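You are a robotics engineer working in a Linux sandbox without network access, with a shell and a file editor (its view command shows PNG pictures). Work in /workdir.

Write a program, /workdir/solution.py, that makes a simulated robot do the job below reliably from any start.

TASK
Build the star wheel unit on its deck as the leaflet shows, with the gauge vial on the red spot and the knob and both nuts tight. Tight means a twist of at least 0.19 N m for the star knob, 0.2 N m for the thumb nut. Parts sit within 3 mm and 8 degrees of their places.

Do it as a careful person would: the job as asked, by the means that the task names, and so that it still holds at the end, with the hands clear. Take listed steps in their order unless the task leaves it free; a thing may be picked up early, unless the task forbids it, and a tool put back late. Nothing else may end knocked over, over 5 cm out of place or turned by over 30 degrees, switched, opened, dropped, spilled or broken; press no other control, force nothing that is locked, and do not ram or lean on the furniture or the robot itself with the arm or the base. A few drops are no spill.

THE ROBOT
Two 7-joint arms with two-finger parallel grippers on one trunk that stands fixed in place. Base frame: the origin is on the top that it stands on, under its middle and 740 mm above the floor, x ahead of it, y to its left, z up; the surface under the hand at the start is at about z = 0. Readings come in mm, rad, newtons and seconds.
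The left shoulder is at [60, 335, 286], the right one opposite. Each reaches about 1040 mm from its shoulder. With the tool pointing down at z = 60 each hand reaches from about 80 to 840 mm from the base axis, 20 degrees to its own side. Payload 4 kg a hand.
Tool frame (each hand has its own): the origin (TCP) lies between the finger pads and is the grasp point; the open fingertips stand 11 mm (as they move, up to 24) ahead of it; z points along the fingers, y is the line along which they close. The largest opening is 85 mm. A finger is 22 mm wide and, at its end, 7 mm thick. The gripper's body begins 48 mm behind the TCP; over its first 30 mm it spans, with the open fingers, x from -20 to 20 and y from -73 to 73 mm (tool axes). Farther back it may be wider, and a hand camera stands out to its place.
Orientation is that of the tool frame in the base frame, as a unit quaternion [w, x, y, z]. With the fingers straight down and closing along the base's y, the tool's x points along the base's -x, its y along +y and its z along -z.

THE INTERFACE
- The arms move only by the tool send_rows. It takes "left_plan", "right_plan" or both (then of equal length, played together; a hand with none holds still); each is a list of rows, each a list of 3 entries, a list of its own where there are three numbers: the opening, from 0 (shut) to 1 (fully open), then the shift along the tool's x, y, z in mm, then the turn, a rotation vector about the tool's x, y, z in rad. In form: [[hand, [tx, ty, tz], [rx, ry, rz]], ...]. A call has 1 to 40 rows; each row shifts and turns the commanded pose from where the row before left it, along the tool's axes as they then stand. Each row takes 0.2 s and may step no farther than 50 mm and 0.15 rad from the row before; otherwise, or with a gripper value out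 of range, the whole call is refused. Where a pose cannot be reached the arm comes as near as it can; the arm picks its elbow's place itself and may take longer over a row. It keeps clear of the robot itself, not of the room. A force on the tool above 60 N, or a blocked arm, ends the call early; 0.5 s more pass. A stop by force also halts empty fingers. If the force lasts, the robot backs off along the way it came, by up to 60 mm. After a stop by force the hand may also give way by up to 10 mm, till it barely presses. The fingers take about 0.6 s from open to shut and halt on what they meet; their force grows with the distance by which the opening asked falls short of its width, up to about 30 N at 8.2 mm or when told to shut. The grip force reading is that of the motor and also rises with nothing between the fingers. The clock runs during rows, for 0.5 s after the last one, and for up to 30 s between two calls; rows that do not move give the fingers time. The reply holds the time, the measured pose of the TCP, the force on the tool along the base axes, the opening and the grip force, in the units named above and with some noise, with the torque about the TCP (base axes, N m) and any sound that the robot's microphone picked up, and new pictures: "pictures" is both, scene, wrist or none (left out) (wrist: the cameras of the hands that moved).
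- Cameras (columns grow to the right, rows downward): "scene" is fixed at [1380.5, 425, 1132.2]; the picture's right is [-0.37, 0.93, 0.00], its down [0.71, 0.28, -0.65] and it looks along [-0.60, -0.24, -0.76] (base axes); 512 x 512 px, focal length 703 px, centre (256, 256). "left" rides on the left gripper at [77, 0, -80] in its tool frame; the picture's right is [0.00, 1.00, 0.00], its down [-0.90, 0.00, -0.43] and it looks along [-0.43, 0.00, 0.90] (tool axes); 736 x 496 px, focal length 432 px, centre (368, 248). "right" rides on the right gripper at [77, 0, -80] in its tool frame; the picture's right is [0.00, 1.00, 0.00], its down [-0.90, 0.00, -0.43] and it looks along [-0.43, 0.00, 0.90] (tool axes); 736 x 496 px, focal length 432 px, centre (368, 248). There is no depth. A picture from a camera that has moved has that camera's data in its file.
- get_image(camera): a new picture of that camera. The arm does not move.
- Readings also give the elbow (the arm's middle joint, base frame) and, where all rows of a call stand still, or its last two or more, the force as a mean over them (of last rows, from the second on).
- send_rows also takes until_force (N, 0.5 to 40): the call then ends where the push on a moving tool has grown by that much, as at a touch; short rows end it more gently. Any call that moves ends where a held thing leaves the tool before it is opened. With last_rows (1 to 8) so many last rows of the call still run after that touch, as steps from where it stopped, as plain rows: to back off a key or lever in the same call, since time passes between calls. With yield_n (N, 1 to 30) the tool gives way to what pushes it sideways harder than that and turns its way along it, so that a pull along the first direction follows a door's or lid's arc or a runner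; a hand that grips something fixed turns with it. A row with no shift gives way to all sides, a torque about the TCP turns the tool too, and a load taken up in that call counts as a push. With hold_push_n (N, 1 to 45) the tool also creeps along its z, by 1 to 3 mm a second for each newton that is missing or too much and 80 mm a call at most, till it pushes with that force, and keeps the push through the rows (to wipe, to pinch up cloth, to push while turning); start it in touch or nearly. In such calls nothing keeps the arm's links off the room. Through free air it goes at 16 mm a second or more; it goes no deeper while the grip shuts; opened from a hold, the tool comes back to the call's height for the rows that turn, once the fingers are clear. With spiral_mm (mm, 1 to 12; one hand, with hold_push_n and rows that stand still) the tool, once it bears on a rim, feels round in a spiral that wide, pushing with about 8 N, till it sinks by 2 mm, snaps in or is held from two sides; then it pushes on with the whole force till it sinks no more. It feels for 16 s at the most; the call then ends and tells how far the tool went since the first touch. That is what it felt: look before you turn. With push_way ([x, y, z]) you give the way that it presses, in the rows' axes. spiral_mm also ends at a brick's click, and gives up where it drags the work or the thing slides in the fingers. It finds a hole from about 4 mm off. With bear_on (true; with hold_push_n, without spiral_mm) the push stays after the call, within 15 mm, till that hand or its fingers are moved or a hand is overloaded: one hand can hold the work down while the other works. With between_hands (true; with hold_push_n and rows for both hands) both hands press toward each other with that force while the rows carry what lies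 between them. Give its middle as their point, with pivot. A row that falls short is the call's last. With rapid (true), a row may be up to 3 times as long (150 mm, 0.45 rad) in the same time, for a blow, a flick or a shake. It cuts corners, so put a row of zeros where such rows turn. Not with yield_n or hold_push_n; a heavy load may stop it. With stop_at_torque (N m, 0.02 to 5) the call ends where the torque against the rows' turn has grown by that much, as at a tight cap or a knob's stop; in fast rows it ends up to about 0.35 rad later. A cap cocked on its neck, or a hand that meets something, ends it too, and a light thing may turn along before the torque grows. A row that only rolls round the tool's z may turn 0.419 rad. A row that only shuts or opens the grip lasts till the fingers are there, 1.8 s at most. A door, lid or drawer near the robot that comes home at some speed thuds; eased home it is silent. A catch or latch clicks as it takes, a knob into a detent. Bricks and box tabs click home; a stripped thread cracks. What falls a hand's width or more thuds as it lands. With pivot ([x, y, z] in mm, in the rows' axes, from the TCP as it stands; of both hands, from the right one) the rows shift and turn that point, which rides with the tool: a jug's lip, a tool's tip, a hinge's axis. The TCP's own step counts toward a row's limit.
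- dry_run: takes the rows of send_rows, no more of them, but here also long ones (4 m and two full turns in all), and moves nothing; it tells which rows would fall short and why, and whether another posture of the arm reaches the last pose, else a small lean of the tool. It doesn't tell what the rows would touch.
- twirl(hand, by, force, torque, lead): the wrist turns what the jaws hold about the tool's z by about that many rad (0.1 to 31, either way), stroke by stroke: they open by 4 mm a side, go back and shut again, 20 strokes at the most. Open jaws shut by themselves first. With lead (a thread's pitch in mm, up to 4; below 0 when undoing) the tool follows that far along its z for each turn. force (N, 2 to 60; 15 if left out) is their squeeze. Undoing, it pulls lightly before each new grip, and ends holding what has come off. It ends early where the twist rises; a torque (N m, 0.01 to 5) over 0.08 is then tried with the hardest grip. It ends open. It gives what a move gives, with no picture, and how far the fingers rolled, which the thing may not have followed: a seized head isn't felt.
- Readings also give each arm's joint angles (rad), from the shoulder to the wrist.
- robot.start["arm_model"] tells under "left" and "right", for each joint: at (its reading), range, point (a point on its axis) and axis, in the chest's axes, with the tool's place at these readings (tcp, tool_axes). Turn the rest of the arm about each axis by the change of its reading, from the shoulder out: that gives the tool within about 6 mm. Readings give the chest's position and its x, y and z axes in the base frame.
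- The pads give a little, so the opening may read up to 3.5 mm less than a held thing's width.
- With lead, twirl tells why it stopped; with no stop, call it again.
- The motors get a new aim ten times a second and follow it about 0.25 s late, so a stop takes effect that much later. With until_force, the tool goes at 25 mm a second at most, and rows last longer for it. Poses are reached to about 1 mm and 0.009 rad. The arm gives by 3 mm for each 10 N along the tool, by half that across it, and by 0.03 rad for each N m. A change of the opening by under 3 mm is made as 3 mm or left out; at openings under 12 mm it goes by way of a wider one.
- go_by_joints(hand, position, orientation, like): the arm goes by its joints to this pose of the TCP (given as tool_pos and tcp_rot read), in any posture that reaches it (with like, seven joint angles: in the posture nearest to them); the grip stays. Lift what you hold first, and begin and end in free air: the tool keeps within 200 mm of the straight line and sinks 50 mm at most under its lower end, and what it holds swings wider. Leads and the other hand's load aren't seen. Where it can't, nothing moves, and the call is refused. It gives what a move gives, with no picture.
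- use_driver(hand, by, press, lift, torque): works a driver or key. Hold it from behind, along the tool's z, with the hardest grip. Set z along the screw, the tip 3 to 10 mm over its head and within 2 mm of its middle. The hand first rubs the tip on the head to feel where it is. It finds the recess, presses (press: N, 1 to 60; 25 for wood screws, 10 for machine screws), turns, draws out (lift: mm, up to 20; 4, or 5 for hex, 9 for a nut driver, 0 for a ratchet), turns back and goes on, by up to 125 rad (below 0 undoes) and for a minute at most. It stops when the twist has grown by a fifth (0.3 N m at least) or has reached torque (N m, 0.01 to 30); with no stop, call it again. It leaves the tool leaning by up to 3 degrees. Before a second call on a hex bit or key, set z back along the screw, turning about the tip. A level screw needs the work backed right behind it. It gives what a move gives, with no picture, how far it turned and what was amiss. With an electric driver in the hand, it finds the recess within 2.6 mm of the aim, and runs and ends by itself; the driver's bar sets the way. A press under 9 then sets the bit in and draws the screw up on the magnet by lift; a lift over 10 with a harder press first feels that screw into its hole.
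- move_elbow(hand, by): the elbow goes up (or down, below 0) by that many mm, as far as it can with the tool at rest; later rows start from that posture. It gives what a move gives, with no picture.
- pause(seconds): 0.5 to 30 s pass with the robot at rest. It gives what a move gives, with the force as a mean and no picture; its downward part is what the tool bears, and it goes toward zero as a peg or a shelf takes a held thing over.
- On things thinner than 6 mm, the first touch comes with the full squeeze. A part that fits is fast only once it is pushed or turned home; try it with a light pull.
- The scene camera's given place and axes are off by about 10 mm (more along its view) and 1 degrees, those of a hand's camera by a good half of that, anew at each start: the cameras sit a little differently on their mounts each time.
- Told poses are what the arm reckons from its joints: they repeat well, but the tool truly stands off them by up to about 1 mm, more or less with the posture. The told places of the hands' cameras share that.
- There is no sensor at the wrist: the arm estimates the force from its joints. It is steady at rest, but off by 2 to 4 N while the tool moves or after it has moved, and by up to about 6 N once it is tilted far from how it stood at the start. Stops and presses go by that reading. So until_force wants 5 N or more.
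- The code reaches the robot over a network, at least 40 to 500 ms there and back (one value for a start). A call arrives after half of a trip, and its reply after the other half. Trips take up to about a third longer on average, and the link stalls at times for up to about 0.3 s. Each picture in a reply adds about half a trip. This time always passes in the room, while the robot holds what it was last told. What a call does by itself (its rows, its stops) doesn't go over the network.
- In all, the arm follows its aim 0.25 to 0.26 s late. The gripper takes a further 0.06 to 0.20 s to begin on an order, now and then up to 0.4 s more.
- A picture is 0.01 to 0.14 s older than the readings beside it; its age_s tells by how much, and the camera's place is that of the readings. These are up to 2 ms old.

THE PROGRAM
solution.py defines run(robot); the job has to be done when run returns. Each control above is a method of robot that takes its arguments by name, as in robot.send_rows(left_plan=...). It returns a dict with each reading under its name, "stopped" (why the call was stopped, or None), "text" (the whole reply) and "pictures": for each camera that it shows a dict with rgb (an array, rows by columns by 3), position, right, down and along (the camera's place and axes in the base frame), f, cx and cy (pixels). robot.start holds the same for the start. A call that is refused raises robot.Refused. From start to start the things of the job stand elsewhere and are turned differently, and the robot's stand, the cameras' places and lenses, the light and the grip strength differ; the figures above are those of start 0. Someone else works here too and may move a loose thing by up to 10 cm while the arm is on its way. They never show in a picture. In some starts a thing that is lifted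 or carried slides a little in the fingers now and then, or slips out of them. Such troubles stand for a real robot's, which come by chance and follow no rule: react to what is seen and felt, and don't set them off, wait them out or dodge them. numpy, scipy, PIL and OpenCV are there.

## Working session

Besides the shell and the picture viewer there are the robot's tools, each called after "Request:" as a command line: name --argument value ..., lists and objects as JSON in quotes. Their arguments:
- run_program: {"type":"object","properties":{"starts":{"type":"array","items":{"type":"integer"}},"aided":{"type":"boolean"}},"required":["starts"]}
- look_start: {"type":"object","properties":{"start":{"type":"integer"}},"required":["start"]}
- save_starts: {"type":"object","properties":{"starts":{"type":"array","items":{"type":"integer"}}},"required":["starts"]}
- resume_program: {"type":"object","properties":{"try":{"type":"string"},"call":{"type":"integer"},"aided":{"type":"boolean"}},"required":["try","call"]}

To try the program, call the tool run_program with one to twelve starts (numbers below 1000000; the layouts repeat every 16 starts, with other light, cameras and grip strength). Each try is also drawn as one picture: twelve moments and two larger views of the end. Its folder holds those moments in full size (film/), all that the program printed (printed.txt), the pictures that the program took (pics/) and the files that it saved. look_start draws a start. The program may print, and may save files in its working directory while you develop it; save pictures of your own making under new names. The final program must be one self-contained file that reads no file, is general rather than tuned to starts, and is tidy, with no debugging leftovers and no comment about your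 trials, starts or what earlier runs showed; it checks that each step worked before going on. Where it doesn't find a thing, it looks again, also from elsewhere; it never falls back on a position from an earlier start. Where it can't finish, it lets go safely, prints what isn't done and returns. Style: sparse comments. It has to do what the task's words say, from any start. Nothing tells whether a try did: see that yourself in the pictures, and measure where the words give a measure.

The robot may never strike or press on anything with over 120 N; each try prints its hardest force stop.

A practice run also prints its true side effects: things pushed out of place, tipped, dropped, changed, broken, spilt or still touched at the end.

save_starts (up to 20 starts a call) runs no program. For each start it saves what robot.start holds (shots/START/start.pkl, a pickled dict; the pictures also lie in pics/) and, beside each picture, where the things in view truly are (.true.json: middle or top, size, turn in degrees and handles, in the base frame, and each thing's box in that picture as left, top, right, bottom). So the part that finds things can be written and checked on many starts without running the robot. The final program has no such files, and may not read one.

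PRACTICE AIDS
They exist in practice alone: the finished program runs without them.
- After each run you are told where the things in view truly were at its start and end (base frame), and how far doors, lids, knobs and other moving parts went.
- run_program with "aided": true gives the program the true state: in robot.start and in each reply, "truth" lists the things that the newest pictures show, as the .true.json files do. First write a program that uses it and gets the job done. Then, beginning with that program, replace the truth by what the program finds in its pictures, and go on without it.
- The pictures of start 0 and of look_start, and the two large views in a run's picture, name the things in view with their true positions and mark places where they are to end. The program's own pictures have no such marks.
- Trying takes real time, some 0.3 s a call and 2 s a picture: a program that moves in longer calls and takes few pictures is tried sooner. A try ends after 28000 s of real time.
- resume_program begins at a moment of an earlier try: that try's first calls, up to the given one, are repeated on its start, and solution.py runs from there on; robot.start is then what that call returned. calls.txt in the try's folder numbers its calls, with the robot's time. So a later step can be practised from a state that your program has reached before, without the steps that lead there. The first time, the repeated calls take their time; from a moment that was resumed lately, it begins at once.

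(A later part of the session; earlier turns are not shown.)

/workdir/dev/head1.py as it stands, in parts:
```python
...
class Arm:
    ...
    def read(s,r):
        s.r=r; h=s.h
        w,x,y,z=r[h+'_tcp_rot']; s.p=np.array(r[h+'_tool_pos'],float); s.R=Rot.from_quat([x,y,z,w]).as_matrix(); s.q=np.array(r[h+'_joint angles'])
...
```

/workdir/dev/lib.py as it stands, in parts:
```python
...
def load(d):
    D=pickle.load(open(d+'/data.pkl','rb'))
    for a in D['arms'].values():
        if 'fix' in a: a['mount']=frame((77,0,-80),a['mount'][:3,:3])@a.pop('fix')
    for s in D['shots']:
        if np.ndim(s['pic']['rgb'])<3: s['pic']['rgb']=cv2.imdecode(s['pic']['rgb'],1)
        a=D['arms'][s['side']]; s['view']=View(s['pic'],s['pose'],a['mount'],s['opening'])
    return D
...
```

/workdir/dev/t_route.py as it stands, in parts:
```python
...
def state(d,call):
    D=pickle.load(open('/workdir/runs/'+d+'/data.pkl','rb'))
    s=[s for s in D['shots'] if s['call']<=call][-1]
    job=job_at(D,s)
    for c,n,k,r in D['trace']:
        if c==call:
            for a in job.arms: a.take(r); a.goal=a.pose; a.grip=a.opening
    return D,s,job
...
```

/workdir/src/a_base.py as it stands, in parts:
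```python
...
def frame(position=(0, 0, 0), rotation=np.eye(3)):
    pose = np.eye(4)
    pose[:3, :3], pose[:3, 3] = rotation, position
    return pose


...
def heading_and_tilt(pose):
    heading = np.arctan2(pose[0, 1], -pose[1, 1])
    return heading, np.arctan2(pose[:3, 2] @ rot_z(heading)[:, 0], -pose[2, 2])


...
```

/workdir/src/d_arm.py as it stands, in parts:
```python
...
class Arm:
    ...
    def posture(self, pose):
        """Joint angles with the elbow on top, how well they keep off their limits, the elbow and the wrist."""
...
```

```bash
cd /workdir; sed -n 280,540p src/e_job.py
```

```text
                arm.move(shifted(arm.goal, UP * LIFT), 12)
                if short >= 2 and not plan.seat.on_bench:
                    raise Trouble("the %s lay askew" % kind.name)
                return
        arm.set_grip(plan.opening)
        arm.move(shifted(arm.goal, UP * LIFT), 10)
        raise part.lose(part.grip_point, "was missed")

    def check_hold(self, arm, seat, target):
        """Looks how the part lies in the fingers, and whether it can still go to its seat like that."""
        hold = arm.hold
        if hold.update(arm.look(), self.room.blockers(hold.part)) < 0.35 and not seat.on_bench:
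            raise Trouble("the %s can't be made out in the fingers" % hold.kind.name)
        release = target @ inverse(hold.pose)
        if hold.kind.pitch and not seat.on_bench and (apart(release, target) > 1.8 or PI - lean_of(release) > 0.05):
            raise Trouble("the %s is off the wrist's axis" % hold.kind.name)
        if not np.isfinite(self.planner.place_strain(arm, hold.part, hold.pose, seat, target, -2)):
            raise Trouble("the %s has slid in the fingers" % hold.kind.name)

    def lower(self, arm, seat, target):
        """Lowers the held part till it rests on its seat, or on the start of its thread."""
        hold, kind, start = arm.hold, arm.hold.kind, seat.rise + 4
        allowed = 8 if seat.on_bench else {NUT: seat.rise - 2.5, KNOB: seat.rise + 2}.get(kind, 5)

        def above(pose, z):
            return shifted(pose, UP * z) @ inverse(hold.pose)

        def height():
            return (arm.pose @ hold.pose)[2, 3] - target[2, 3]

        self.check_hold(arm, seat, target)
        if kind is VIAL and not seat.on_bench:
            # It passes the upper wheel farther out and enters that pocket from the side.
            outside = shifted(target, 10 * arm.deck[:3, 0])
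            arm.settle(above(outside, start))
            if arm.move(above(outside, 40), 4, until_force=8):
                arm.move(above(target, 40), 2, until_force=8)
                start = 3 if arm.move(above(target, 3), 4, until_force=8) else height() + 4
        for turn in (0, 0.02, -0.02, 0.045, -0.045):
            turn *= {WHITE: 1, BLUE: 1, GUIDE: 0.5}.get(kind, 0)
            aimed = target @ flat(kind.grip_x, yaw=turn) @ flat(-kind.grip_x)
            arm.settle(above(aimed, start))
            arm.move(above(aimed, -2.5), 4, until_force=8)
            if height() > allowed and not seat.on_bench:
                arm.feel_in()
            if height() < allowed:
                return
            if seat.on_bench:
                self.room.obstacles.append((*target[:2, 3], 30, 0, height()))
                break
            start = min(height(), seat.rise) + 4
            arm.move(shifted(arm.goal, UP * 6), 3)
            self.check_hold(arm, seat, target)
        arm.move(shifted(arm.goal, UP * max(0, seat.rise + 14 - height())), 4, until_force=12)
        raise Trouble("the %s did not go down to its place" % kind.name)

    def place(self, arm, seat):
        part, kind = arm.hold.part, arm.hold.kind
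        strain, target = self.planner.placing(arm, part, arm.hold.pose, seat, least=-1)
        if not np.isfinite(strain):
            raise Trouble("the %s is held the wrong way for its place" % kind.name)
        if kind is VIAL and not seat.on_bench:
            target[:2, 3] = self.pocket(arm)
        try:
            self.travel(arm, shifted(target, UP * (seat.rise + 10)) @ inverse(arm.hold.pose))
            self.lower(arm, seat, target)
        except Trouble:
            if not part.lost or seat.on_bench or apart(part.pose, target) > 10:
                raise
            # It slipped out right over its seat, and may have dropped onto it.
            part.pose, part.fitted, part.lost = target, True, False
            arm.move(shifted(arm.goal, UP * LIFT), 10)
            return self.confirm(arm, part)
        arm.move(arm.pose)
        arm.hold = None
        part.lost = not part.upright
        part.pose, part.fitted = target, not seat.on_bench
        if kind.pitch and part.fitted:
            return self.screw_down(arm, part)
        arm.set_grip(arm.opening + 16 if seat.on_bench else kind.width + 7)
        arm.move(shifted(arm.goal, UP * (seat.rise + 25)), 10)
        if part.fitted:
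            self.confirm(arm, part)

    def pocket(self, arm):
        """The middle of the lower wheel's pocket over the red spot."""
        wheel = next(part for part in self.room.parts if part.kind is WHITE)
        turn = np.clip(wrap(yaw_of(wheel.pose) - yaw_of(arm.deck), WHITE.period), -0.025, 0.025)
        return apply(arm.deck @ flat(yaw=turn), (SPOT[0] - 0.3, 0, 0))[:2]

    def on_seat(self, view, part):
        """How high over its seat the picture shows a fitted part; None if it is not there."""
        kind = part.kind
        turns = np.linspace(0, kind.period, 12, endpoint=False) if kind is KNOB else (0,)
        heights = np.arange(-2, 15, 0.5) if kind.pitch else (0,)
        poses = np.array([part.pose @ flat(0, 0, z, turn) for z in heights for turn in turns])
        start = poses[edge_agreement(view, poses, level_edges(kind.layers[0][0], kind.height), 2).argmax()]
        pose, share = fit_part([view], kind, start, ON_SEAT, blockers=self.room.blockers(part))
        if share < 0.45 or abs(pose[2, 3] - start[2, 3]) > 7:
            return None
        part.pose = part.pose @ flat(yaw=yaw_of(inverse(part.pose) @ pose))
        return pose[2, 3] - part.pose[2, 3]

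    def confirm(self, arm, part):
        """Makes sure by a picture that the part is on its seat."""
        view = arm.look()
        for turn in (0.8, -0.8, None):
            if view is not None and self.on_seat(view, part) is not None:
                return
            if turn is not None:
                top = part.grip_point + UP * part.kind.height
                view = self.look_at(top, 200, turns=(turn, 0.5 * turn), tilts=(0.65, 0.45))
        raise part.lose(part.grip_point, "is not on its seat")

    def put_aside(self, arm):
        """Sets down what the hand holds on a free part of the bench."""
        hold = arm.hold
        for seat in self.planner.free_seats(hold.part):
            seat.lean = 0 if hold.part.upright else None
            if np.isfinite(self.planner.placing(arm, hold.part, hold.pose, seat)[0]):
                return self.place(arm, seat)
        raise Trouble("there is no room to put the %s down" % hold.kind.name)

    # ------------------------------------------------ threads

    def centre_on(self, arm, part):
        """Sets the open fingers round a nut or the knob, and gives how far that has still to go down."""
        height = self.on_seat(arm.look(), part)
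        if height is None:
            arm.move(shifted(arm.goal, UP * LIFT), 10)
            raise part.lose(part.grip_point, "is not on its thread")
        heading = heading_and_tilt(arm.pose)[0]
        grasp = grasp_pose(part.kind, part.grip_point + UP * (max(height, 0) + 0.5), heading, 0)
        if arm.pose[2, 3] > grasp[2, 3] + 10:
            arm.settle(shifted(grasp, UP * (arm.pose[2, 3] - grasp[2, 3])))
            if not arm.move(grasp, 5, until_force=8):
                arm.move(shifted(arm.goal, UP * LIFT), 10)
                raise Trouble("the fingers did not get round the %s" % part.kind.name)
        arm.settle(grasp)
        return height

    def twirl(self, arm, part, by, force, torque):
        """Turns a nut or the knob; tells whether the twist stopped it, and how high it then stands."""
        stopped = arm.twirl(by, force, torque, np.copysign(part.kind.pitch, by))
        arm.set_grip(part.kind.width + 12)
        arm.unroll()
        return stopped, self.centre_on(arm, part)

    def run_down(self, arm, part):
        """Turns a nut or the knob down its thread, and tells whether it got to the end."""
        _, height = self.twirl(arm, part, 7, 20, RUN_DOWN_TORQUE)
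        for _ in range(8):
            before = height
            stopped, height = self.twirl(arm, part, 31, 20, RUN_DOWN_TORQUE)
            if stopped or before - height < 1.5:
                if height < 2.5:
                    return True
                # It has not caught the thread well: back a little, press it on, and try again.
                self.twirl(arm, part, -3, 20, FINAL_TORQUE)
                arm.set_grip(0)
                arm.move(shifted(arm.goal, -3 * UP), 1, until_force=8)
        return False

    def screw_down(self, arm, part, height=np.inf):
        """Runs the nut or knob between the fingers down, tightens it, proves that with a new grip, and leaves it."""
        part.tight = False
        if height < 2.5 or self.run_down(arm, part):
            for _ in range(4):
                self.twirl(arm, part, 6, 60, FINAL_TORQUE)
                stopped, height = self.twirl(arm, part, 1.5, 20, PROOF_TORQUE)
                part.tight = stopped and height < 2.5
                if part.tight:
                    break
        arm.set_grip(part.kind.width + 12)
        arm.move(shifted(arm.goal, UP * 35), 10)
        if not part.tight:
            raise Trouble("the %s did not get tight" % part.kind.name)

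    def tighten(self, seat):
        """Goes back to a nut or the knob on its thread and screws it down."""
        part = self.room.part_on(seat)
        held = inverse(grasp_pose(part.kind, np.zeros(3), 0, 0))
        strain, target, arm = min(((*self.planner.placing(arm, part, held, seat, least=-1), arm) for arm in self.arms),
                                  key=lambda option: option[0] - (option[2] is self.active))
        if not np.isfinite(strain):
            raise Trouble("no hand can reach the %s" % part.kind.name)
        self.use(arm)
        arm.grip = part.kind.width + 12
        self.travel(arm, shifted(target, UP * 40) @ inverse(held))
        self.screw_down(arm, part, self.centre_on(arm, part))

    # ------------------------------------------------ the whole

    def fill(self, seats):
        """Puts a part on the first of these seats, and tightens it if it has a thread; tries anew after a trouble."""
        seat = seats[0]
        for _ in range(16):
            if self.room.done(seat):
                return
            for part in self.room.parts:
                if part.lost:
                    self.seek(part)
            try:
                if self.active and self.active.hold:
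                    self.put_aside(self.active)
                elif self.room.part_on(seat):
                    self.tighten(seat)
                else:
                    plan = self.planner.choose(seats)
                    self.fetch(plan)
                    self.place(plan.arm, plan.seat)
            except Trouble as trouble:
                print("Trying again:", trouble)
        if not self.room.part_on(seat):
            raise Trouble("the %s could not be put in its place" % seat.kind.name)

    def build(self):
        self.find_bench()
        for arm in self.arms:
            self.calibrate(arm)
        self.take_stock()
        for seats in seats_in_order():
            for i in range(len(seats)):
                self.fill(seats[i:])
            if seats[0].kind is NUT:
                # The second nut may have eased the first.
                self.room.part_on(seats[0]).tight = False
                self.fill(seats[:1])
        self.use(None)

    def let_go(self):
        """Sets down what is held and takes the hand away."""
        arm = self.active
        if arm and arm.hold:
            with suppress(Trouble):
                self.put_aside(arm)
        if arm and arm.hold:
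            arm.hold = None
            arm.move(shifted(arm.goal, -UP * arm.goal[2, 3]), 5, until_force=8)
        if arm:
            arm.set_grip(min(arm.opening + 12, FULL_OPENING))
            arm.move(shifted(arm.goal, UP * LIFT), 10, until_force=12)
            self.park(arm)


def run(robot):
    job = Job(robot)
    try:
        job.build()
    except (Trouble, robot.Refused) as trouble:
        print("Stopped:", trouble)
        with suppress(Trouble, robot.Refused):
            job.let_go()
    left = [("tightening the " if job.room.part_on(seat) else "fitting the ") + seat.kind.name
            for seats in seats_in_order() for seat in seats if not job.room.done(seat)]
    print("Not done: " + ", ".join(left) if left else "The star wheel unit is built.")
```

```bash
cd /workdir; cat dev/x_log.py; cat dev/x_slip.py; cat dev/lg3.sh; cat dev/lib.py; cat dev/t_route.py; cat dev/t_samp2.py
```

```text
# ======== development overlay: logging only
import pickle, time, traceback
np.set_printoptions(precision=2,suppress=True,linewidth=200)
def run(robot):
    log=open('log.txt','w'); shots=[]; trace=[]; stack=[]; last=[None]; calls=[0]; now=[0.0]
    def L(*a): print('%6.1f #%d'%(now[0],calls[0]),'  '*len(stack),*a,file=log,flush=True)
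    class Spy:
        start=robot.start; Refused=robot.Refused
        def __getattr__(self,n):
            f=getattr(robot,n)
            def g(**k):
                r=f(**k); calls[0]+=1; now[0]=r.get('time_s',now[0])
                if r.get('stopped') and 'twist' not in r['stopped']: L('STOP',n,r['stopped'],{q:v for q,v in k.items() if 'plan' not in q})
                snd=[x for x in r['text'].split('\n') if 'sound' in x or 'hear' in x]
                if snd: L('SOUND',snd)
                if n=='twirl': L('twirl',k['by'],k['torque'],r.get('fingers rolled'),r.get('strokes'),bool(r['stopped']))
                if r.get('truth'): last[0]=r['truth']
                trace.append((calls[0],n,k,{q:v for q,v in r.items() if q not in('text','truth','pictures')}))
                return r
            return g
    def truth(kind,at):
        c=[t for t in last[0] or [] if t['name']==kind.name]
        if not c: return ''
        t=min(c,key=lambda t:np.linalg.norm(np.array(t['centre'])-at)); return 'TRUE %s yaw %s tilt %s'%(t['centre'],t['yaw'],t['tilt'])
    def mid(kind,pose): return apply(pose,(82.5 if kind is GUIDE else 0,0,kind.height/2))
    def show(x):
        if isinstance(x,Arm): return x.side
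        if isinstance(x,tuple) and isinstance(x[0],Part): return show(x[0])
        if isinstance(x,Part): m=mid(x.kind,x.pose); return '%s %s %.0f %s %s'%(x.kind.name,m,np.degrees(yaw_of(x.pose) if x.upright else x.axis_heading),('s%.2f '%x.score if x not in job.room.parts else '')+('' if x.upright else 'LEAN%.0f'%np.degrees(lean_of(x.pose))),truth(x.kind,m))
        if isinstance(x,Plan): return '%s %s head %.2f tilt %.2f spare %d cost %.2f%s'%(x.arm.side,x.part.kind.name,wrap(x.heading),x.tilt,x.spare,x.cost,' RELAY' if x.seat.on_bench else '')
        if isinstance(x,Seat): return 'seat%s'%x.pose[:3,3]
        if isinstance(x,(float,np.floating)): return '%.2f'%x
        if isinstance(x,np.ndarray) and x.shape==(4,4): return str(x[:3,3])
        return '' if x is None or isinstance(x,(list,tuple,View)) or np.ndim(x)>1 else str(x)
    def watch(cls,name,after=None,before=False):
        f=getattr(cls,name)
        def g(self,*a,**k):
            if before: L(name+':',*map(show,a))
            stack.append(name)
            try: r=f(self,*a,**k)
            except Trouble as e:
                stack.pop(); L(name,'!!',e); raise
            stack.pop()
            if after!=0: L(name,*map(show,a),'->',show(r),after(self,*a) if after else '')
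            return r
        setattr(cls,name,g)
    def held(job,arm,*a):
        h=arm.hold
        if not h: return ''
        h.first=getattr(h,'first',h.pose); c=inverse(h.first)@h.pose; m=mid(h.kind,arm.pose@h.pose)
        return 'open %.1f grip %.0f f %s change %s %s at %s %s'%(arm.opening,arm.reply[arm.side+'_grasp_force'],np.round(arm.reply[arm.side+'_ft_force'],1),c[:3,3],np.degrees(Rotation.from_matrix(c[:3,:3]).as_rotvec()),m,truth(h.kind,m))
    watch(Planner,'choose'); watch(Job,'close_look'); watch(Job,'fetch',lambda j,p:held(j,p.arm)); watch(Job,'check_hold',held); watch(Job,'lower',held)
    watch(Job,'confirm'); watch(Job,'centre_on'); watch(Job,'seek',before=True); watch(Job,'inspect'); watch(Job,'put_aside',before=True); watch(Job,'screw_down'); watch(Job,'tighten',before=True); watch(Job,'travel',0); watch(Job,'place',0)
    watch(Job,'take_stock',lambda j:' '.join('%s %.2f'%(p.kind.name.split()[-1],p.score) for p in j.room.parts)); watch(Hold,'update')
    for n in EXTRA_WATCH: watch(Job,n,before=True)
    def look(arm):
        v=real_look(arm); p=arm.reply['pictures'][arm.side]
        shots.append(dict(tag='/'.join(stack),call=calls[0],side=arm.side,pic=dict(p,rgb=cv2.imencode('.png',np.asarray(p['rgb']))[1]),opening=arm.opening,truth=last[0],
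            pose=arm.pose,held=arm.hold and (arm.hold.kind.name,arm.hold.pose),parts=[(q.kind.name,q.pose,q.fitted,q.lost) for q in job.room.parts]))
        return v
    real_look=Arm.look; Arm.look=look
    global LOG; LOG=L
    if RESUME:
        D=pickle.load(open('/workdir/runs/%s/data.pkl'%RESUME[0],'rb')); Spy.start=robot.start=D['start']; calls[0]=RESUME[1]
    job=Job(Spy()); t0=time.time()
    if RESUME:
        r=job.robot.pause(seconds=.5); s=[s for s in D['shots'] if s['call']<=RESUME[1]][-1]; KN={k.name:k for k in STOCK}
        for a in job.arms:
            a.take(r); a.goal=a.pose; a.grip=a.opening; a.mount=D['arms'][a.side]['mount']; a.deck=job.room.deck=D['arms'][a.side]['deck']
            if a.side==s['side']: job.active=a
        job.room.leaflet=D['leaflet']; job.room.ground=D['ground']; job.room.parts=[Part(KN[n],p,fitted=f,lost=l) for n,p,f,l in s['parts']]
    try: DEV_RUN(job)
    except Exception: L(traceback.format_exc()); print(traceback.format_exc()[-600:])
    finally:
        print('time',now[0],'calls',calls[0],'real %.0f'%(time.time()-t0))
        pickle.dump(dict(shots=shots,trace=trace,arms={a.side:dict(mount=a.mount,deck=a.deck) for a in job.arms},leaflet=job.room.leaflet,ground=job.room.ground,start=robot.start),open('data.pkl','wb'))
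EXTRA_WATCH=[]; RESUME=None
def DEV_RUN(job): job.build()
def DEV_RUN(job):
    rng=np.random.default_rng(int(job.robot.start['right_tool_pos'][0]*10)+SEED); real=job.robot; budget=[DROPS]; armed=[False]
    class Dropper:
        start=real.start; Refused=real.Refused
        def __getattr__(self,n): return getattr(real,n)
        def send_rows(self,**k):
            arm=job.active; key=arm and arm.side+'_plan'
            if armed[0] and arm.hold and len(k.get(key,()))>=6 and budget[0]>0 and rng.random()<0.55:
                rows=[list(r) for r in k[key]]; i=rng.integers(0,len(rows)-3); rows=rows[:i+3]; budget[0]-=1; armed[0]=False
                for r in rows[i:]: r[0]=min(1,(arm.opening+8)/85)
                real.send_rows(**{key:rows}); LOG('=== DROPPED',arm.hold.kind.name,'row',i,'of',len(k[key]))
                r=dict(real.send_rows(**{key:[[0,[0,0,0],[0,0,0]]]})); r['stopped']='dropped'; return r
            return real.send_rows(**k)
    for a in job.arms: a.robot=Dropper()
    travel=Job.travel
    def t(self,arm,goal):
        armed[0]=bool(arm.hold) and rng.random()<P_DROP
        try: return travel(self,arm,goal)
        finally: armed[0]=False
    Job.travel=t
    try: job.build()
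    except Trouble as e: print('Stopped:',e); LOG('=== STOPPED',e); job.let_go()
SEED,DROPS,P_DROP=0,7,0.7
#!/bin/bash
# lg3.sh RUN FROMCALL TOCALL [width]
awk -v a=$2 -v b=$3 '{n=substr($2,2)+0; if(n>=a&&n<=b) print}' /workdir/runs/$1/log.txt | grep -v "update\|twirl" | sed 's/  */ /g;s/ yaw [-0-9.]*//g;s/\.0\([],]\)/\1/g;s/\([0-9]\.[0-9]\)[0-9]\([] ]\)/\1\2/g' | cut -d' ' -f2- | cut -c1-${4:-190}
import pickle,time,json,glob,sys
exec(''.join(open(f).read() for f in sorted(glob.glob('/workdir/src/[a-z]_*.py'))))
np.set_printoptions(precision=2,suppress=True,linewidth=170)
KN={k.name:k for k in STOCK}
def from_truth(t):
    k=KN[t['name']]; x,y,_=t['centre']; yaw=np.radians(t['yaw'])
    if k is GUIDE: return Part(k,flat(x,y,0,yaw-PI/2)@flat(-82.5))
    return Part(k,flat(x,y,0,yaw))
def load(d):
    D=pickle.load(open(d+'/data.pkl','rb'))
    for a in D['arms'].values():
        if 'fix' in a: a['mount']=frame((77,0,-80),a['mount'][:3,:3])@a.pop('fix')
    for s in D['shots']:
        if np.ndim(s['pic']['rgb'])<3: s['pic']['rgb']=cv2.imdecode(s['pic']['rgb'],1)
        a=D['arms'][s['side']]; s['view']=View(s['pic'],s['pose'],a['mount'],s['opening'])
    return D
def save(im,name='/tmp/m.png'): cv2.imwrite(name,np.clip(im,0,255).astype(np.uint8)[...,::-1])
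def grid(T,n):
    T=list(T); T+=[np.zeros_like(T[0])]*(-len(T)%n)
    return np.vstack([np.hstack(T[i:i+n]) for i in range(0,len(T),n)])
def hide_fixed(v,deck,leaflet):
    v.hide(apply(deck,[(x,y,z) for x in DECK_BOX[:2] for y in DECK_BOX[2:] for z in (0,-12)]))
    for (x,y),top in [((0,0),SHAFT_TOP)]+[(s,STUD_TOP) for s in STUDS]:
        v.hide(apply(deck,np.vstack([level_edges(arc(9,count=8,centre=(x,y)),z)[:,:3] for z in (0,top)])))
    v.hide(apply(leaflet,[(x,y,z) for x,z in((0,0),(-LEAFLET_RUN,LEAFLET_TOP),(-LEAFLET_DEPTH,0)) for y in(-LEAFLET_HALF,LEAFLET_HALF)]))

def job_at(D,s):
    class Rb: start=D['start']
    job=Job(Rb); room=job.room
    for a in job.arms: a.mount=D['arms'][a.side]['mount']; a.deck=room.deck=D['arms'][a.side]['deck']
    room.leaflet=D['leaflet']; room.ground=D.get('ground')
    room.parts=[Part(KN[n],p,fitted=f,lost=l) for n,p,f,l in s['parts']]
    return job
def overlay(v,items,scale=1,mask=True):
    im=np.asarray(v.image).copy()
    if mask: im[v.open==0]*=.6
    im=cv2.resize(im,None,fx=scale,fy=scale)
    for kind,pose,col in items:
        e=visible_edges(kind,pose,v.eye)
        for p in (v.project(apply(pose,e[:,:3]))+.5)*scale-.5: cv2.circle(im,(int(round(p[0])),int(round(p[1]))),1,col,-1)
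    return im
exec(open('/workdir/dev/lib.py').read())
def state(d,call):
    D=pickle.load(open('/workdir/runs/'+d+'/data.pkl','rb'))
    s=[s for s in D['shots'] if s['call']<=call][-1]
    job=job_at(D,s)
    for c,n,k,r in D['trace']:
        if c==call:
            for a in job.arms: a.take(r); a.goal=a.pose; a.grip=a.opening
    return D,s,job
def explain(job,arm,pose,shape,leave=()):
    room=job.room; j,sl,_,_=arm.posture(pose); c=apply(pose,shape[:,:3]); g=room.gaps(np.c_[c,shape[:,3]],arm,leave); l=room.gaps(arm.link_spheres(pose),arm,leave)
    return '%s ht %s slack %.2f j %s hand %.0f@%s links %.0f@%s'%(pose[:3,3].round(),np.round(heading_and_tilt(pose),2),sl,j,g.min(),c[g.argmin()].round(),l.min(),arm.link_spheres(pose)[l.argmin()].round())
exec(open('/workdir/dev/t_askew.py').read().split('if __name__')[0])
for i in map(int,sys.argv[1:]):
    s=S[i]; kind=KN[s['name']]; V=views_of(s); job=job_at(s['D'],s['shots'][0]); stray=[p for p in job.room.parts if p.lost][0]; near=stray.grip_point
    print(i,s['name'],s['true']); c=np.array(s['true'][0]); pick=None
    def cen(p): return apply(p.pose,(82.5*(p.kind is GUIDE),0,p.kind.height/2))
    for v in V[:3 if kind is not GUIDE else 1]:
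        t=time.time(); G=[g for g in job.candidates(stray,[v],near,170) if g.score>.45][:4]
        print('   ',' | '.join(('*' if np.linalg.norm(cen(p)-c)<6 else '')+sh(p) for p in G[:3]),'%.0fs'%(time.time()-t))
        pick=pick or (G[0] if G else None)
    if pick is None: continue
    it=iter(V[3:]); job.look_at=lambda *a,**k: next(it); stray.pose=pick.pose
    p,m=job.inspect(pick); print('    => %s margin %.2f'%(sh(p),m),'OK' if np.linalg.norm(cen(p)-c)<3 else 'BAD',end=' ')
    stray.pose,stray.lost=p.pose,False
    seats=[x for x in seats_in_order() if x[0].kind is kind][0]
    for a in job.arms: a.deck=job.room.deck
    try:
        b=job.planner.righting(stray) if not stray.upright else job.planner.direct(stray,seats[0]) or job.planner.direct(stray,seats[0],8) or job.planner.relay(stray,seats[0],16) or job.planner.relay(stray,seats[0],8)
        print(b and (b.arm.side,round(b.tilt,2),b.spare,round(b.cost,2),b.seat.on_bench))
    except Trouble as e: print(e)
```

```bash
cd /workdir; dev/lg3.sh 033_start108 590 680 220; cat runs/033_start108/printed.txt | head -60
```

```text
#617 inspect steel sleeve [375.9 6.8 10.5 ] 0 s0.7 LEAN90 TRUE [377, 8, 10] tilt 90 -> steel sleeve [375.8 5.0 10.5 ] 0 s0.7 LEAN90 TRUE [377, 8, 10] tilt 90 
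#617 seek steel sleeve [375.8 5.0 10.5 ] 0 LEAN90 TRUE [377, 8, 10] tilt 90 -> 
#617 choose -> left steel sleeve head 0.0 tilt -0.5 spare 16 cost 4.7 RELAY 
#664 travel !! the left hand found no clear way
#664 fetch !! the left hand found no clear way
#664 choose -> left steel sleeve head 0.0 tilt -0.5 spare 16 cost 4.7 RELAY 
Trying again: the steel sleeve slipped out of the fingers
Trying again: the steel sleeve slipped out of the fingers
Trying again: the steel sleeve was missed
Trying again: the steel sleeve slipped out of the fingers
Trying again: the steel sleeve slipped out of the fingers
Trying again: the steel sleeve slipped out of the fingers
Trying again: the left hand found no clear way
Trying again: the left hand found no clear way
Trying again: the left hand found no clear way
Trying again: the left hand found no clear way
Trying again: the left hand found no clear way
Trying again: the left hand found no clear way
Trying again: the left hand found no clear way
Trying again: the left hand found no clear way
Trying again: the left hand found no clear way
Stopped: the steel sleeve could not be put in its place
time 2045.4 calls 1014 real 2105
```

```bash
cd /workdir; grep -n "DROPPED\|STOPPED" runs/033_start10[678]/log.txt; dev/lg3.sh 033_start107 90 130 200
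```

```text
runs/033_start106/log.txt:54: 543.8 #266      === DROPPED curved guide row 1 of 40
runs/033_start106/log.txt:65: 620.5 #310      === DROPPED curved guide row 14 of 40
runs/033_start106/log.txt:110:1072.8 #473      === DROPPED thumb nut row 7 of 31
runs/033_start106/log.txt:120:1118.0 #498      === DROPPED thumb nut row 15 of 31
runs/033_start106/log.txt:184:2195.8 #932  === STOPPED the thumb nut could not be put in its place
runs/033_start107/log.txt:7: 209.9 #101      === DROPPED bronze collar row 14 of 25
runs/033_start107/log.txt:100: 454.9 #225  === STOPPED the bronze collar could not be put in its place
runs/033_start108/log.txt:47: 493.3 #247      === DROPPED steel sleeve row 4 of 31
runs/033_start108/log.txt:55: 561.7 #275      === DROPPED steel sleeve row 4 of 36
runs/033_start108/log.txt:77: 964.0 #463      === DROPPED steel sleeve row 3 of 26
runs/033_start108/log.txt:94:1062.8 #518      === DROPPED steel sleeve row 0 of 14
runs/033_start108/log.txt:104:1114.9 #548      === DROPPED steel sleeve row 24 of 40
runs/033_start108/log.txt:141:2035.5 #1009  === STOPPED the steel sleeve could not be put in its place
195.5 #92 close_look left bronze collar [384.5 -0.3 4.8 ] 1 TRUE [385, -1, 5] tilt 0 -> 0.1 
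202.8 #98 fetch left bronze collar head 0.5 tilt 0.5 spare 16 cost 1.6 -> open 42.0 grip 32 f [-0.9 0.7 -2.7] change [0. 0. 0.] [0. 0. 0.] at [385.0 -0.5 45.5] TRUE [385, -1, 46] tilt 0
209.9 #101 SOUND ['heard: thud']
209.9 #101 === DROPPED bronze collar row 14 of 25
211.1 #102 travel !! the bronze collar slipped out of the fingers
211.1 #102 place !! the bronze collar slipped out of the fingers
211.1 #102 seek: bronze collar [494. -9.9 5. ] 0 TRUE [458, -6, 11] tilt 19
219.9 #108 inspect bronze collar [455.9 -5.9 4.9] 0 s0.8 TRUE [458, -6, 11] tilt 19 -> bronze collar [455.3 -6.1 4.9] 0 s0.8 TRUE [458, -6, 11] tilt 19 
219.9 #108 seek bronze collar [455.3 -6.1 4.9] 0 TRUE [458, -6, 11] tilt 19 -> 
219.9 #108 choose -> left bronze collar head 0.3 tilt -0.5 spare 16 cost 3.4 
225.2 #110 close_look !! the bronze collar is not where it was
225.2 #110 fetch !! the bronze collar is not where it was
225.2 #110 seek: bronze collar [455.3 -6.1 5. ] 0 TRUE [458, -6, 11] tilt 19
236.2 #116 inspect bronze collar [457.2 -6.0 4.9] -0 s0.9 TRUE [458, -6, 11] tilt 19 -> bronze collar [455.1 -6.5 4.9] 0 s0.7 TRUE [458, -6, 11] tilt 19 
236.2 #116 seek bronze collar [455.1 -6.5 4.9] 0 TRUE [458, -6, 11] tilt 19 -> 
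236.2 #116 choose -> left bronze collar head 0.3 tilt -0.5 spare 16 cost 3.4 
241.4 #118 close_look !! the bronze collar is not where it was
241.4 #118 fetch !! the bronze collar is not where it was
241.4 #118 seek: bronze collar [455.1 -6.5 5. ] 0 TRUE [458, -6, 11] tilt 19
252.4 #124 inspect bronze collar [457.1 -5.8 4.9] -0 s0.9 TRUE [458, -6, 11] tilt 19 -> bronze collar [456.0 -6.3 4.9] 0 s0.7 TRUE [458, -6, 11] tilt 19 
252.4 #124 seek bronze collar [456.0 -6.3 4.9] 0 TRUE [458, -6, 11] tilt 19 -> 
252.4 #124 choose -> left bronze collar head 0.3 tilt -0.5 spare 16 cost 3.5 
257.6 #126 close_look !! the bronze collar is not where it was
257.6 #126 fetch !! the bronze collar is not where it was
257.6 #126 seek: bronze collar [456.0 -6.3 5. ] 0 TRUE [458, -6, 11] tilt 19
```

```bash
cd /workdir; cat > /tmp/t1.py <<'E'
exec(open('/workdir/dev/t_route.py').read())
D,s,job=state('033_start108',617)
for c,n,k,r in D['trace']:
    if 614<=c<=664:
        rows=k.get('left_plan')
        w,x,y,z=r['left_tcp_rot']; p=frame(r['left_tool_pos'],Rotation.from_quat([x,y,z,w]).as_matrix())
        print(c,n,len(rows) if rows else '',p[:3,3].round(),np.round(heading_and_tilt(p),2),np.round(r['left_joint angles'],2),r['stopped'], np.round(job.arms[0].posture(p)[0],2))
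E
python3 /tmp/t1.py
```

```text
614 move_elbow  [532. 331. 450.] [-0.   0.3] [ 2.68 -0.17  2.64  1.28  0.08  1.41 -0.02] None [-0.01  0.16  0.    1.26 -0.01  1.41  0.01]
615 send_rows  [532. 331. 450.] [-0.   0.3] [ 2.68 -0.17  2.64  1.28  0.08  1.41 -0.02] None [-0.01  0.16  0.    1.27 -0.01  1.41  0.01]
616 send_rows  [532. 331. 450.] [-0.   0.3] [ 2.68 -0.17  2.64  1.28  0.08  1.41 -0.02] None [-0.01  0.16  0.    1.27 -0.01  1.41  0.01]
617 send_rows  [532. 331. 450.] [-0.   0.3] [ 2.68 -0.17  2.64  1.28  0.08  1.41 -0.02] None [-0.01  0.16  0.    1.26 -0.01  1.41  0.01]
618 send_rows  [532. 330. 450.] [-0.   0.3] [ 2.68 -0.17  2.64  1.28  0.08  1.41 -0.02] None [-0.01  0.16  0.    1.26 -0.01  1.41  0.01]
619 send_rows  [532. 331. 450.] [-0.   0.3] [ 2.68 -0.17  2.64  1.28  0.08  1.41 -0.02] None [-0.01  0.16  0.    1.26 -0.01  1.41  0.01]
620 send_rows  [532. 331. 450.] [-0.   0.3] [ 2.68 -0.17  2.64  1.28  0.08  1.41 -0.02] None [-0.01  0.16  0.    1.26 -0.01  1.41  0.01]
621 move_elbow  [532. 331. 450.] [-0.   0.3] [ 2.68 -0.17  2.64  1.28  0.08  1.41 -0.02] None [-0.01  0.16  0.    1.26 -0.01  1.41  0.01]
622 move_elbow  [532. 331. 450.] [-0.   0.3] [ 2.68 -0.17  2.64  1.28  0.08  1.41 -0.02] None [-0.01  0.16  0.    1.26 -0.01  1.41  0.01]
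623 move_elbow  [532. 331. 450.] [-0.   0.3] [ 2.68 -0.17  2.64  1.28  0.08  1.41 -0.02] None [-0.01  0.16  0.    1.26 -0.01  1.41  0.01]
624 send_rows 22 [427.  46. 123.] [-0.  -0.4] [ 3.06 -1.35  1.55  1.39  0.97  1.71 -1.35] None [ 0.52  0.79  0.    1.36 -0.21  1.34 -0.44]
625 move_elbow  [427.  46. 124.] [-0.  -0.4] [ 3.06 -1.28  1.66  1.39  0.88  1.64 -1.29] None [ 0.52  0.79  0.    1.36 -0.21  1.34 -0.44]
626 move_elbow  [427.  46. 123.] [-0.  -0.4] [ 3.06 -1.27  1.68  1.39  0.87  1.63 -1.28] None [ 0.52  0.79  0.    1.36 -0.21  1.34 -0.43]
627 move_elbow  [427.  46. 123.] [-0.  -0.4] [ 3.06 -1.27  1.68  1.39  0.87  1.63 -1.28] None [ 0.52  0.79  0.    1.36 -0.21  1.34 -0.44]
628 move_elbow  [427.  46. 123.] [-0.  -0.4] [ 3.06 -1.27  1.68  1.39  0.87  1.63 -1.28] None [ 0.52  0.79  0.    1.36 -0.21  1.34 -0.44]
629 move_elbow  [427.  46. 123.] [-0.  -0.4] [ 3.06 -1.27  1.68  1.39  0.87  1.63 -1.28] None [ 0.52  0.79  0.    1.36 -0.21  1.34 -0.44]
630 move_elbow  [427.  46. 123.] [-0.  -0.4] [ 3.06 -1.27  1.68  1.39  0.87  1.63 -1.28] None [ 0.52  0.79  0.    1.36 -0.21  1.34 -0.44]
631 send_rows 19 [530. 330. 451.] [0.  0.3] [ 2.27 -0.72  1.21  1.29  0.96  1.8  -0.71] None [-0.    0.16  0.    1.26 -0.    1.42  0.  ]
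632 move_elbow  [530. 329. 451.] [0.  0.3] [ 2.28 -0.26  2.02  1.29  0.29  1.44 -0.2 ] None [ 0.    0.16  0.    1.26  0.    1.42 -0.  ]
633 move_elbow  [530. 329. 451.] [0.  0.3] [ 2.49 -0.19  2.38  1.28  0.16  1.42 -0.09] None [ 0.    0.16  0.    1.26  0.    1.42 -0.  ]
634 move_elbow  [530. 330. 451.] [0.  0.3] [ 2.49 -0.19  2.38  1.28  0.16  1.42 -0.09] None [ 0.    0.16  0.    1.26  0.    1.42 -0.  ]
635 send_rows 22 [432.  48. 129.] [ 0.01 -0.39] [ 3.06 -1.28  1.64  1.37  0.9   1.67 -1.31] None [ 0.52  0.79  0.    1.34 -0.2   1.36 -0.46]
636 move_elbow  [431.  48. 129.] [ 0.01 -0.39] [ 3.06 -1.27  1.66  1.37  0.88  1.66 -1.3 ] None [ 0.52  0.79  0.    1.34 -0.2   1.36 -0.46]
637 move_elbow  [431.  48. 129.] [ 0.01 -0.39] [ 3.06 -1.27  1.66  1.37  0.88  1.66 -1.3 ] None [ 0.52  0.79  0.    1.34 -0.2   1.36 -0.46]
638 move_elbow  [431.  48. 129.] [ 0.01 -0.39] [ 3.06 -1.27  1.66  1.37  0.88  1.66 -1.3 ] None [ 0.52  0.79  0.    1.34 -0.2   1.36 -0.46]
639 move_elbow  [431.  48. 129.] [ 0.01 -0.39] [ 3.06 -1.27  1.66  1.37  0.88  1.66 -1.3 ] None [ 0.52  0.79  0.    1.34 -0.2   1.36 -0.46]
640 move_elbow  [431.  48. 129.] [ 0.01 -0.39] [ 3.06 -1.27  1.66  1.37  0.88  1.66 -1.3 ] None [ 0.52  0.79  0.    1.34 -0.2   1.36 -0.46]
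641 move_elbow  [431.  48. 129.] [ 0.01 -0.39] [ 3.06 -1.27  1.66  1.37  0.88  1.66 -1.3 ] None [ 0.52  0.79  0.    1.34 -0.2   1.36 -0.46]
642 send_rows 19 [531. 330. 450.] [-0.   0.3] [ 2.26 -0.7   1.24  1.29  0.94  1.77 -0.69] None [-0.    0.16  0.    1.27 -0.    1.41  0.01]
643 move_elbow  [531. 330. 450.] [-0.   0.3] [ 2.37 -0.22  2.2   1.29  0.22  1.43 -0.13] None [-0.    0.16  0.    1.26 -0.    1.42  0.01]
644 move_elbow  [531. 330. 450.] [-0.   0.3] [ 2.37 -0.22  2.2   1.29  0.22  1.43 -0.13] None [-0.    0.16  0.    1.26 -0.    1.42  0.01]
645 move_elbow  [531. 330. 450.] [-0.   0.3] [ 2.37 -0.22  2.2   1.29  0.22  1.43 -0.13] None [-0.    0.16  0.    1.26 -0.    1.42  0.01]
646 send_rows 22 [430.  47. 130.] [ 0.   -0.39] [ 3.06 -1.28  1.64  1.38  0.9   1.67 -1.3 ] None [ 0.52  0.78  0.    1.35 -0.2   1.35 -0.45]
647 move_elbow  [430.  47. 129.] [ 0.   -0.39] [ 3.06 -1.27  1.66  1.38  0.88  1.66 -1.29] None [ 0.52  0.79  0.    1.35 -0.2   1.35 -0.45]
648 move_elbow  [430.  47. 129.] [ 0.   -0.39] [ 3.06 -1.27  1.66  1.38  0.88  1.66 -1.29] None [ 0.52  0.79  0.    1.35 -0.2   1.36 -0.45]
649 move_elbow  [430.  47. 129.] [ 0.   -0.39] [ 3.06 -1.27  1.66  1.38  0.88  1.66 -1.29] None [ 0.52  0.79  0.    1.35 -0.2   1.35 -0.45]
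650 move_elbow  [430.  47. 129.] [ 0.   -0.39] [ 3.06 -1.27  1.66  1.38  0.88  1.66 -1.29] None [ 0.52  0.79  0.    1.35 -0.2   1.35 -0.45]
651 move_elbow  [430.  47. 129.] [ 0.   -0.39] [ 3.06 -1.27  1.66  1.38  0.88  1.66 -1.29] None [ 0.52  0.79  0.    1.35 -0.2   1.36 -0.45]
652 move_elbow  [430.  47. 129.] [ 0.   -0.39] [ 3.06 -1.27  1.66  1.38  0.88  1.66 -1.29] None [ 0.52  0.79  0.    1.35 -0.2   1.35 -0.45]
653 send_rows 19 [530. 330. 451.] [-0.   0.3] [ 2.26 -0.72  1.21  1.29  0.96  1.79 -0.7 ] None [-0.01  0.16  0.    1.26 -0.01  1.41  0.01]
654 move_elbow  [531. 330. 450.] [-0.   0.3] [ 2.27 -0.26  2.02  1.29  0.29  1.44 -0.19] None [-0.    0.16  0.    1.26 -0.01  1.42  0.01]
655 move_elbow  [531. 330. 451.] [-0.   0.3] [ 2.49 -0.19  2.38  1.28  0.16  1.42 -0.08] None [-0.    0.16  0.    1.26 -0.01  1.42  0.01]
656 move_elbow  [531. 330. 450.] [-0.   0.3] [ 2.49 -0.19  2.38  1.28  0.16  1.42 -0.08] None [-0.    0.16  0.    1.26 -0.01  1.42  0.01]
657 send_rows 22 [431.  47. 129.] [ 0.   -0.39] [ 3.06 -1.28  1.64  1.37  0.9   1.67 -1.3 ] None [ 0.52  0.79  0.    1.34 -0.2   1.36 -0.45]
658 move_elbow  [431.  48. 129.] [ 0.   -0.39] [ 3.06 -1.27  1.65  1.37  0.89  1.66 -1.3 ] None [ 0.52  0.79  0.    1.35 -0.19  1.35 -0.45]
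659 move_elbow  [431.  48. 129.] [ 0.   -0.39] [ 3.06 -1.27  1.65  1.37  0.89  1.66 -1.3 ] None [ 0.52  0.79  0.    1.34 -0.19  1.35 -0.45]
660 move_elbow  [431.  48. 129.] [ 0.   -0.39] [ 3.06 -1.27  1.65  1.37  0.89  1.66 -1.3 ] None [ 0.52  0.79  0.    1.34 -0.19  1.35 -0.45]
661 move_elbow  [431.  48. 129.] [ 0.   -0.39] [ 3.06 -1.27  1.65  1.37  0.89  1.66 -1.3 ] None [ 0.52  0.79  0.    1.34 -0.19  1.35 -0.45]
662 move_elbow  [431.  48. 129.] [ 0.   -0.39] [ 3.06 -1.27  1.65  1.37  0.89  1.66 -1.3 ] None [ 0.52  0.79  0.    1.34 -0.19  1.35 -0.45]
663 move_elbow  [431.  48. 129.] [ 0.   -0.39] [ 3.06 -1.27  1.65  1.37  0.89  1.66 -1.3 ] None [ 0.52  0.79  0.    1.34 -0.19  1.35 -0.45]
664 send_rows 19 [529. 332. 450.] [0.  0.3] [ 2.26 -0.72  1.21  1.29  0.96  1.79 -0.71] None [-0.01  0.16  0.    1.27 -0.    1.42  0.  ]
```

```bash
cd /workdir; cat > /tmp/t2.py <<'E'
import pickle,glob,numpy as np,gc
np.set_printoptions(precision=2,suppress=True,linewidth=170)
fs=sorted(glob.glob('/workdir/runs/*/data.pkl'))[-45:]
for f in fs:
    try: D=pickle.load(open(f,'rb'))
    except Exception as e: print(f,e); continue
    T=D.get('trace') or []
    out=[]
    for side in ('left','right'):
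        J=np.array([r[side+'_joint angles'] for c,n,k,r in T if side+'_joint angles' in r]); C=[c for c,n,k,r in T if side+'_joint angles' in r]
        if not len(J): continue
        bad=np.where((J[:,1]<0)|(abs(J[:,2])>1.5))[0]
        out.append('%s minj2 %.2f maxj3 %.2f maxj5 %.2f n=%d %s'%(side,J[3:,1].min(),abs(J[3:,2]).max(),abs(J[3:,4]).max(),len(bad),[C[b] for b in bad[:3]]))
    print(f.split('/')[-2],len(T),' | '.join(out)); del D,T; gc.collect()
E
python3 /tmp/t2.py; python3 - <<'E'
import pickle
D=pickle.load(open('/workdir/runs/033_start108/data.pkl','rb'))
print(D['start']['arm_model']['left']['range'])
E
```

```text
017_start32 0 
017_start33 0 
017_start40 0 
017_start47 0 
018_start33 35 left minj2 0.16 maxj3 0.12 maxj5 0.03 n=0 [] | right minj2 0.24 maxj3 1.05 maxj5 0.72 n=0 []
019_start32 206 left minj2 0.16 maxj3 0.52 maxj5 0.11 n=0 [] | right minj2 0.93 maxj3 1.19 maxj5 1.08 n=0 []
020_start32 60 left minj2 0.16 maxj3 0.52 maxj5 0.11 n=0 [] | right minj2 0.93 maxj3 0.85 maxj5 0.78 n=0 []
021_start32 120 left minj2 0.16 maxj3 0.52 maxj5 0.11 n=0 [] | right minj2 0.93 maxj3 1.20 maxj5 1.05 n=0 []
022_start32 181 left minj2 0.16 maxj3 0.52 maxj5 0.11 n=0 [] | right minj2 0.94 maxj3 0.89 maxj5 0.80 n=0 []
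023_start48 1076 left minj2 0.03 maxj3 0.96 maxj5 0.80 n=1 [1] | right minj2 0.05 maxj3 1.05 maxj5 0.62 n=0 []
023_start49 712 left minj2 0.02 maxj3 1.27 maxj5 0.79 n=0 [] | right minj2 0.02 maxj3 1.02 maxj5 0.63 n=0 []
023_start51 1122 left minj2 0.03 maxj3 1.15 maxj5 0.89 n=1 [1] | right minj2 0.02 maxj3 0.90 maxj5 0.81 n=0 []
023_start57 1083 left minj2 0.04 maxj3 1.77 maxj5 0.70 n=3 [885, 973, 1060] | right minj2 0.05 maxj3 0.92 maxj5 0.62 n=0 []
023_start62 745 left minj2 0.10 maxj3 1.13 maxj5 0.83 n=1 [1] | right minj2 0.09 maxj3 0.42 maxj5 0.64 n=0 []
023_start63 660 left minj2 0.02 maxj3 1.21 maxj5 1.00 n=0 [] | right minj2 0.06 maxj3 0.85 maxj5 0.83 n=0 []
024_start49 59 left minj2 0.61 maxj3 0.40 maxj5 0.31 n=0 [] | right minj2 0.16 maxj3 0.47 maxj5 0.09 n=0 []
025_start63 414 left minj2 0.01 maxj3 1.06 maxj5 0.96 n=0 [] | right minj2 0.10 maxj3 0.75 maxj5 0.83 n=0 []
025_start65 211 left minj2 0.02 maxj3 0.80 maxj5 0.78 n=0 [] | right minj2 0.01 maxj3 0.54 maxj5 0.68 n=0 []
026_start65 6 left minj2 0.80 maxj3 0.37 maxj5 0.28 n=0 [] | right minj2 0.15 maxj3 0.29 maxj5 0.05 n=0 []
027_start66 607 left minj2 0.09 maxj3 1.18 maxj5 1.10 n=0 [] | right minj2 0.09 maxj3 1.12 maxj5 0.62 n=0 []
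027_start67 708 left minj2 0.04 maxj3 1.05 maxj5 0.93 n=0 [] | right minj2 0.02 maxj3 1.03 maxj5 0.85 n=0 []
027_start68 553 left minj2 0.02 maxj3 0.94 maxj5 0.83 n=0 [] | right minj2 0.09 maxj3 0.75 maxj5 0.69 n=0 []
027_start72 568 left minj2 0.04 maxj3 1.18 maxj5 1.01 n=0 [] | right minj2 0.11 maxj3 1.04 maxj5 0.93 n=0 []
027_start73 650 left minj2 0.04 maxj3 1.13 maxj5 0.84 n=0 [] | right minj2 0.07 maxj3 0.43 maxj5 0.62 n=0 []
027_start77 602 left minj2 0.04 maxj3 1.03 maxj5 0.87 n=0 [] | right minj2 0.05 maxj3 0.78 maxj5 0.72 n=0 []
028_start68 604 left minj2 0.02 maxj3 1.57 maxj5 1.47 n=2 [551, 552] | right minj2 0.01 maxj3 0.71 maxj5 0.66 n=0 []
028_start72 274 left minj2 0.03 maxj3 1.05 maxj5 1.33 n=0 [] | right minj2 0.03 maxj3 1.31 maxj5 0.84 n=0 []
029_start66 590 left minj2 0.06 maxj3 2.74 maxj5 3.04 n=117 [275, 276, 336] | right minj2 0.01 maxj3 1.20 maxj5 1.07 n=0 []
029_start68 379 left minj2 0.02 maxj3 1.27 maxj5 1.48 n=0 [] | right minj2 0.01 maxj3 0.76 maxj5 0.96 n=0 []
029_start72 434 left minj2 0.02 maxj3 2.68 maxj5 3.02 n=58 [117, 118, 119] | right minj2 0.03 maxj3 1.18 maxj5 1.49 n=0 []
029_start77 372 left minj2 0.04 maxj3 1.05 maxj5 1.62 n=0 [] | right minj2 0.01 maxj3 0.61 maxj5 0.70 n=0 []
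030_start66 427 left minj2 0.10 maxj3 1.12 maxj5 1.12 n=0 [] | right minj2 0.01 maxj3 1.44 maxj5 1.12 n=0 []
030_start68 463 left minj2 0.02 maxj3 1.19 maxj5 1.01 n=0 [] | right minj2 0.01 maxj3 0.93 maxj5 0.72 n=0 []
030_start72 283 left minj2 0.03 maxj3 1.05 maxj5 1.31 n=0 [] | right minj2 0.04 maxj3 0.75 maxj5 0.82 n=0 []
030_start77 321 left minj2 0.11 maxj3 1.01 maxj5 1.25 n=0 [] | right minj2 0.01 maxj3 0.59 maxj5 0.62 n=0 []
032_start100 380 left minj2 0.04 maxj3 1.43 maxj5 0.93 n=0 [] | right minj2 0.01 maxj3 1.33 maxj5 0.77 n=0 []
032_start101 287 left minj2 0.11 maxj3 1.44 maxj5 0.89 n=1 [1] | right minj2 0.00 maxj3 0.89 maxj5 0.61 n=0 []
032_start102 569 left minj2 0.02 maxj3 1.14 maxj5 0.87 n=0 [] | right minj2 0.01 maxj3 1.43 maxj5 0.76 n=0 []
032_start119 354 left minj2 0.10 maxj3 1.21 maxj5 0.92 n=0 [] | right minj2 -0.00 maxj3 0.62 maxj5 0.61 n=1 [64]
033_start104 816 left minj2 0.02 maxj3 1.24 maxj5 1.29 n=0 [] | right minj2 0.11 maxj3 1.34 maxj5 1.24 n=0 []
033_start105 885 left minj2 0.11 maxj3 1.02 maxj5 1.17 n=1 [1] | right minj2 0.01 maxj3 1.11 maxj5 0.98 n=0 []
033_start106 938 left minj2 0.05 maxj3 1.60 maxj5 0.93 n=1 [822] | right minj2 0.01 maxj3 0.76 maxj5 0.63 n=0 []
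033_start107 230 left minj2 0.11 maxj3 0.78 maxj5 0.92 n=1 [1] | right minj2 0.01 maxj3 0.60 maxj5 0.60 n=0 []
033_start108 1014 left minj2 -1.35 maxj3 2.85 maxj5 1.33 n=434 [569, 579, 580] | right minj2 -0.00 maxj3 1.21 maxj5 0.98 n=1 [317]
033_start111 809 left minj2 -0.02 maxj3 1.20 maxj5 1.07 n=2 [8, 9] | right minj2 0.01 maxj3 1.18 maxj5 0.95 n=0 []
[[-3.05433, 3.05433], [-2.19911, 2.19911], [-3.05433, 3.05433], [0.03491, 2.53073], [-3.05433, 3.05433], [-2.04204, 2.04204], [-3.05433, 3.05433]]
```

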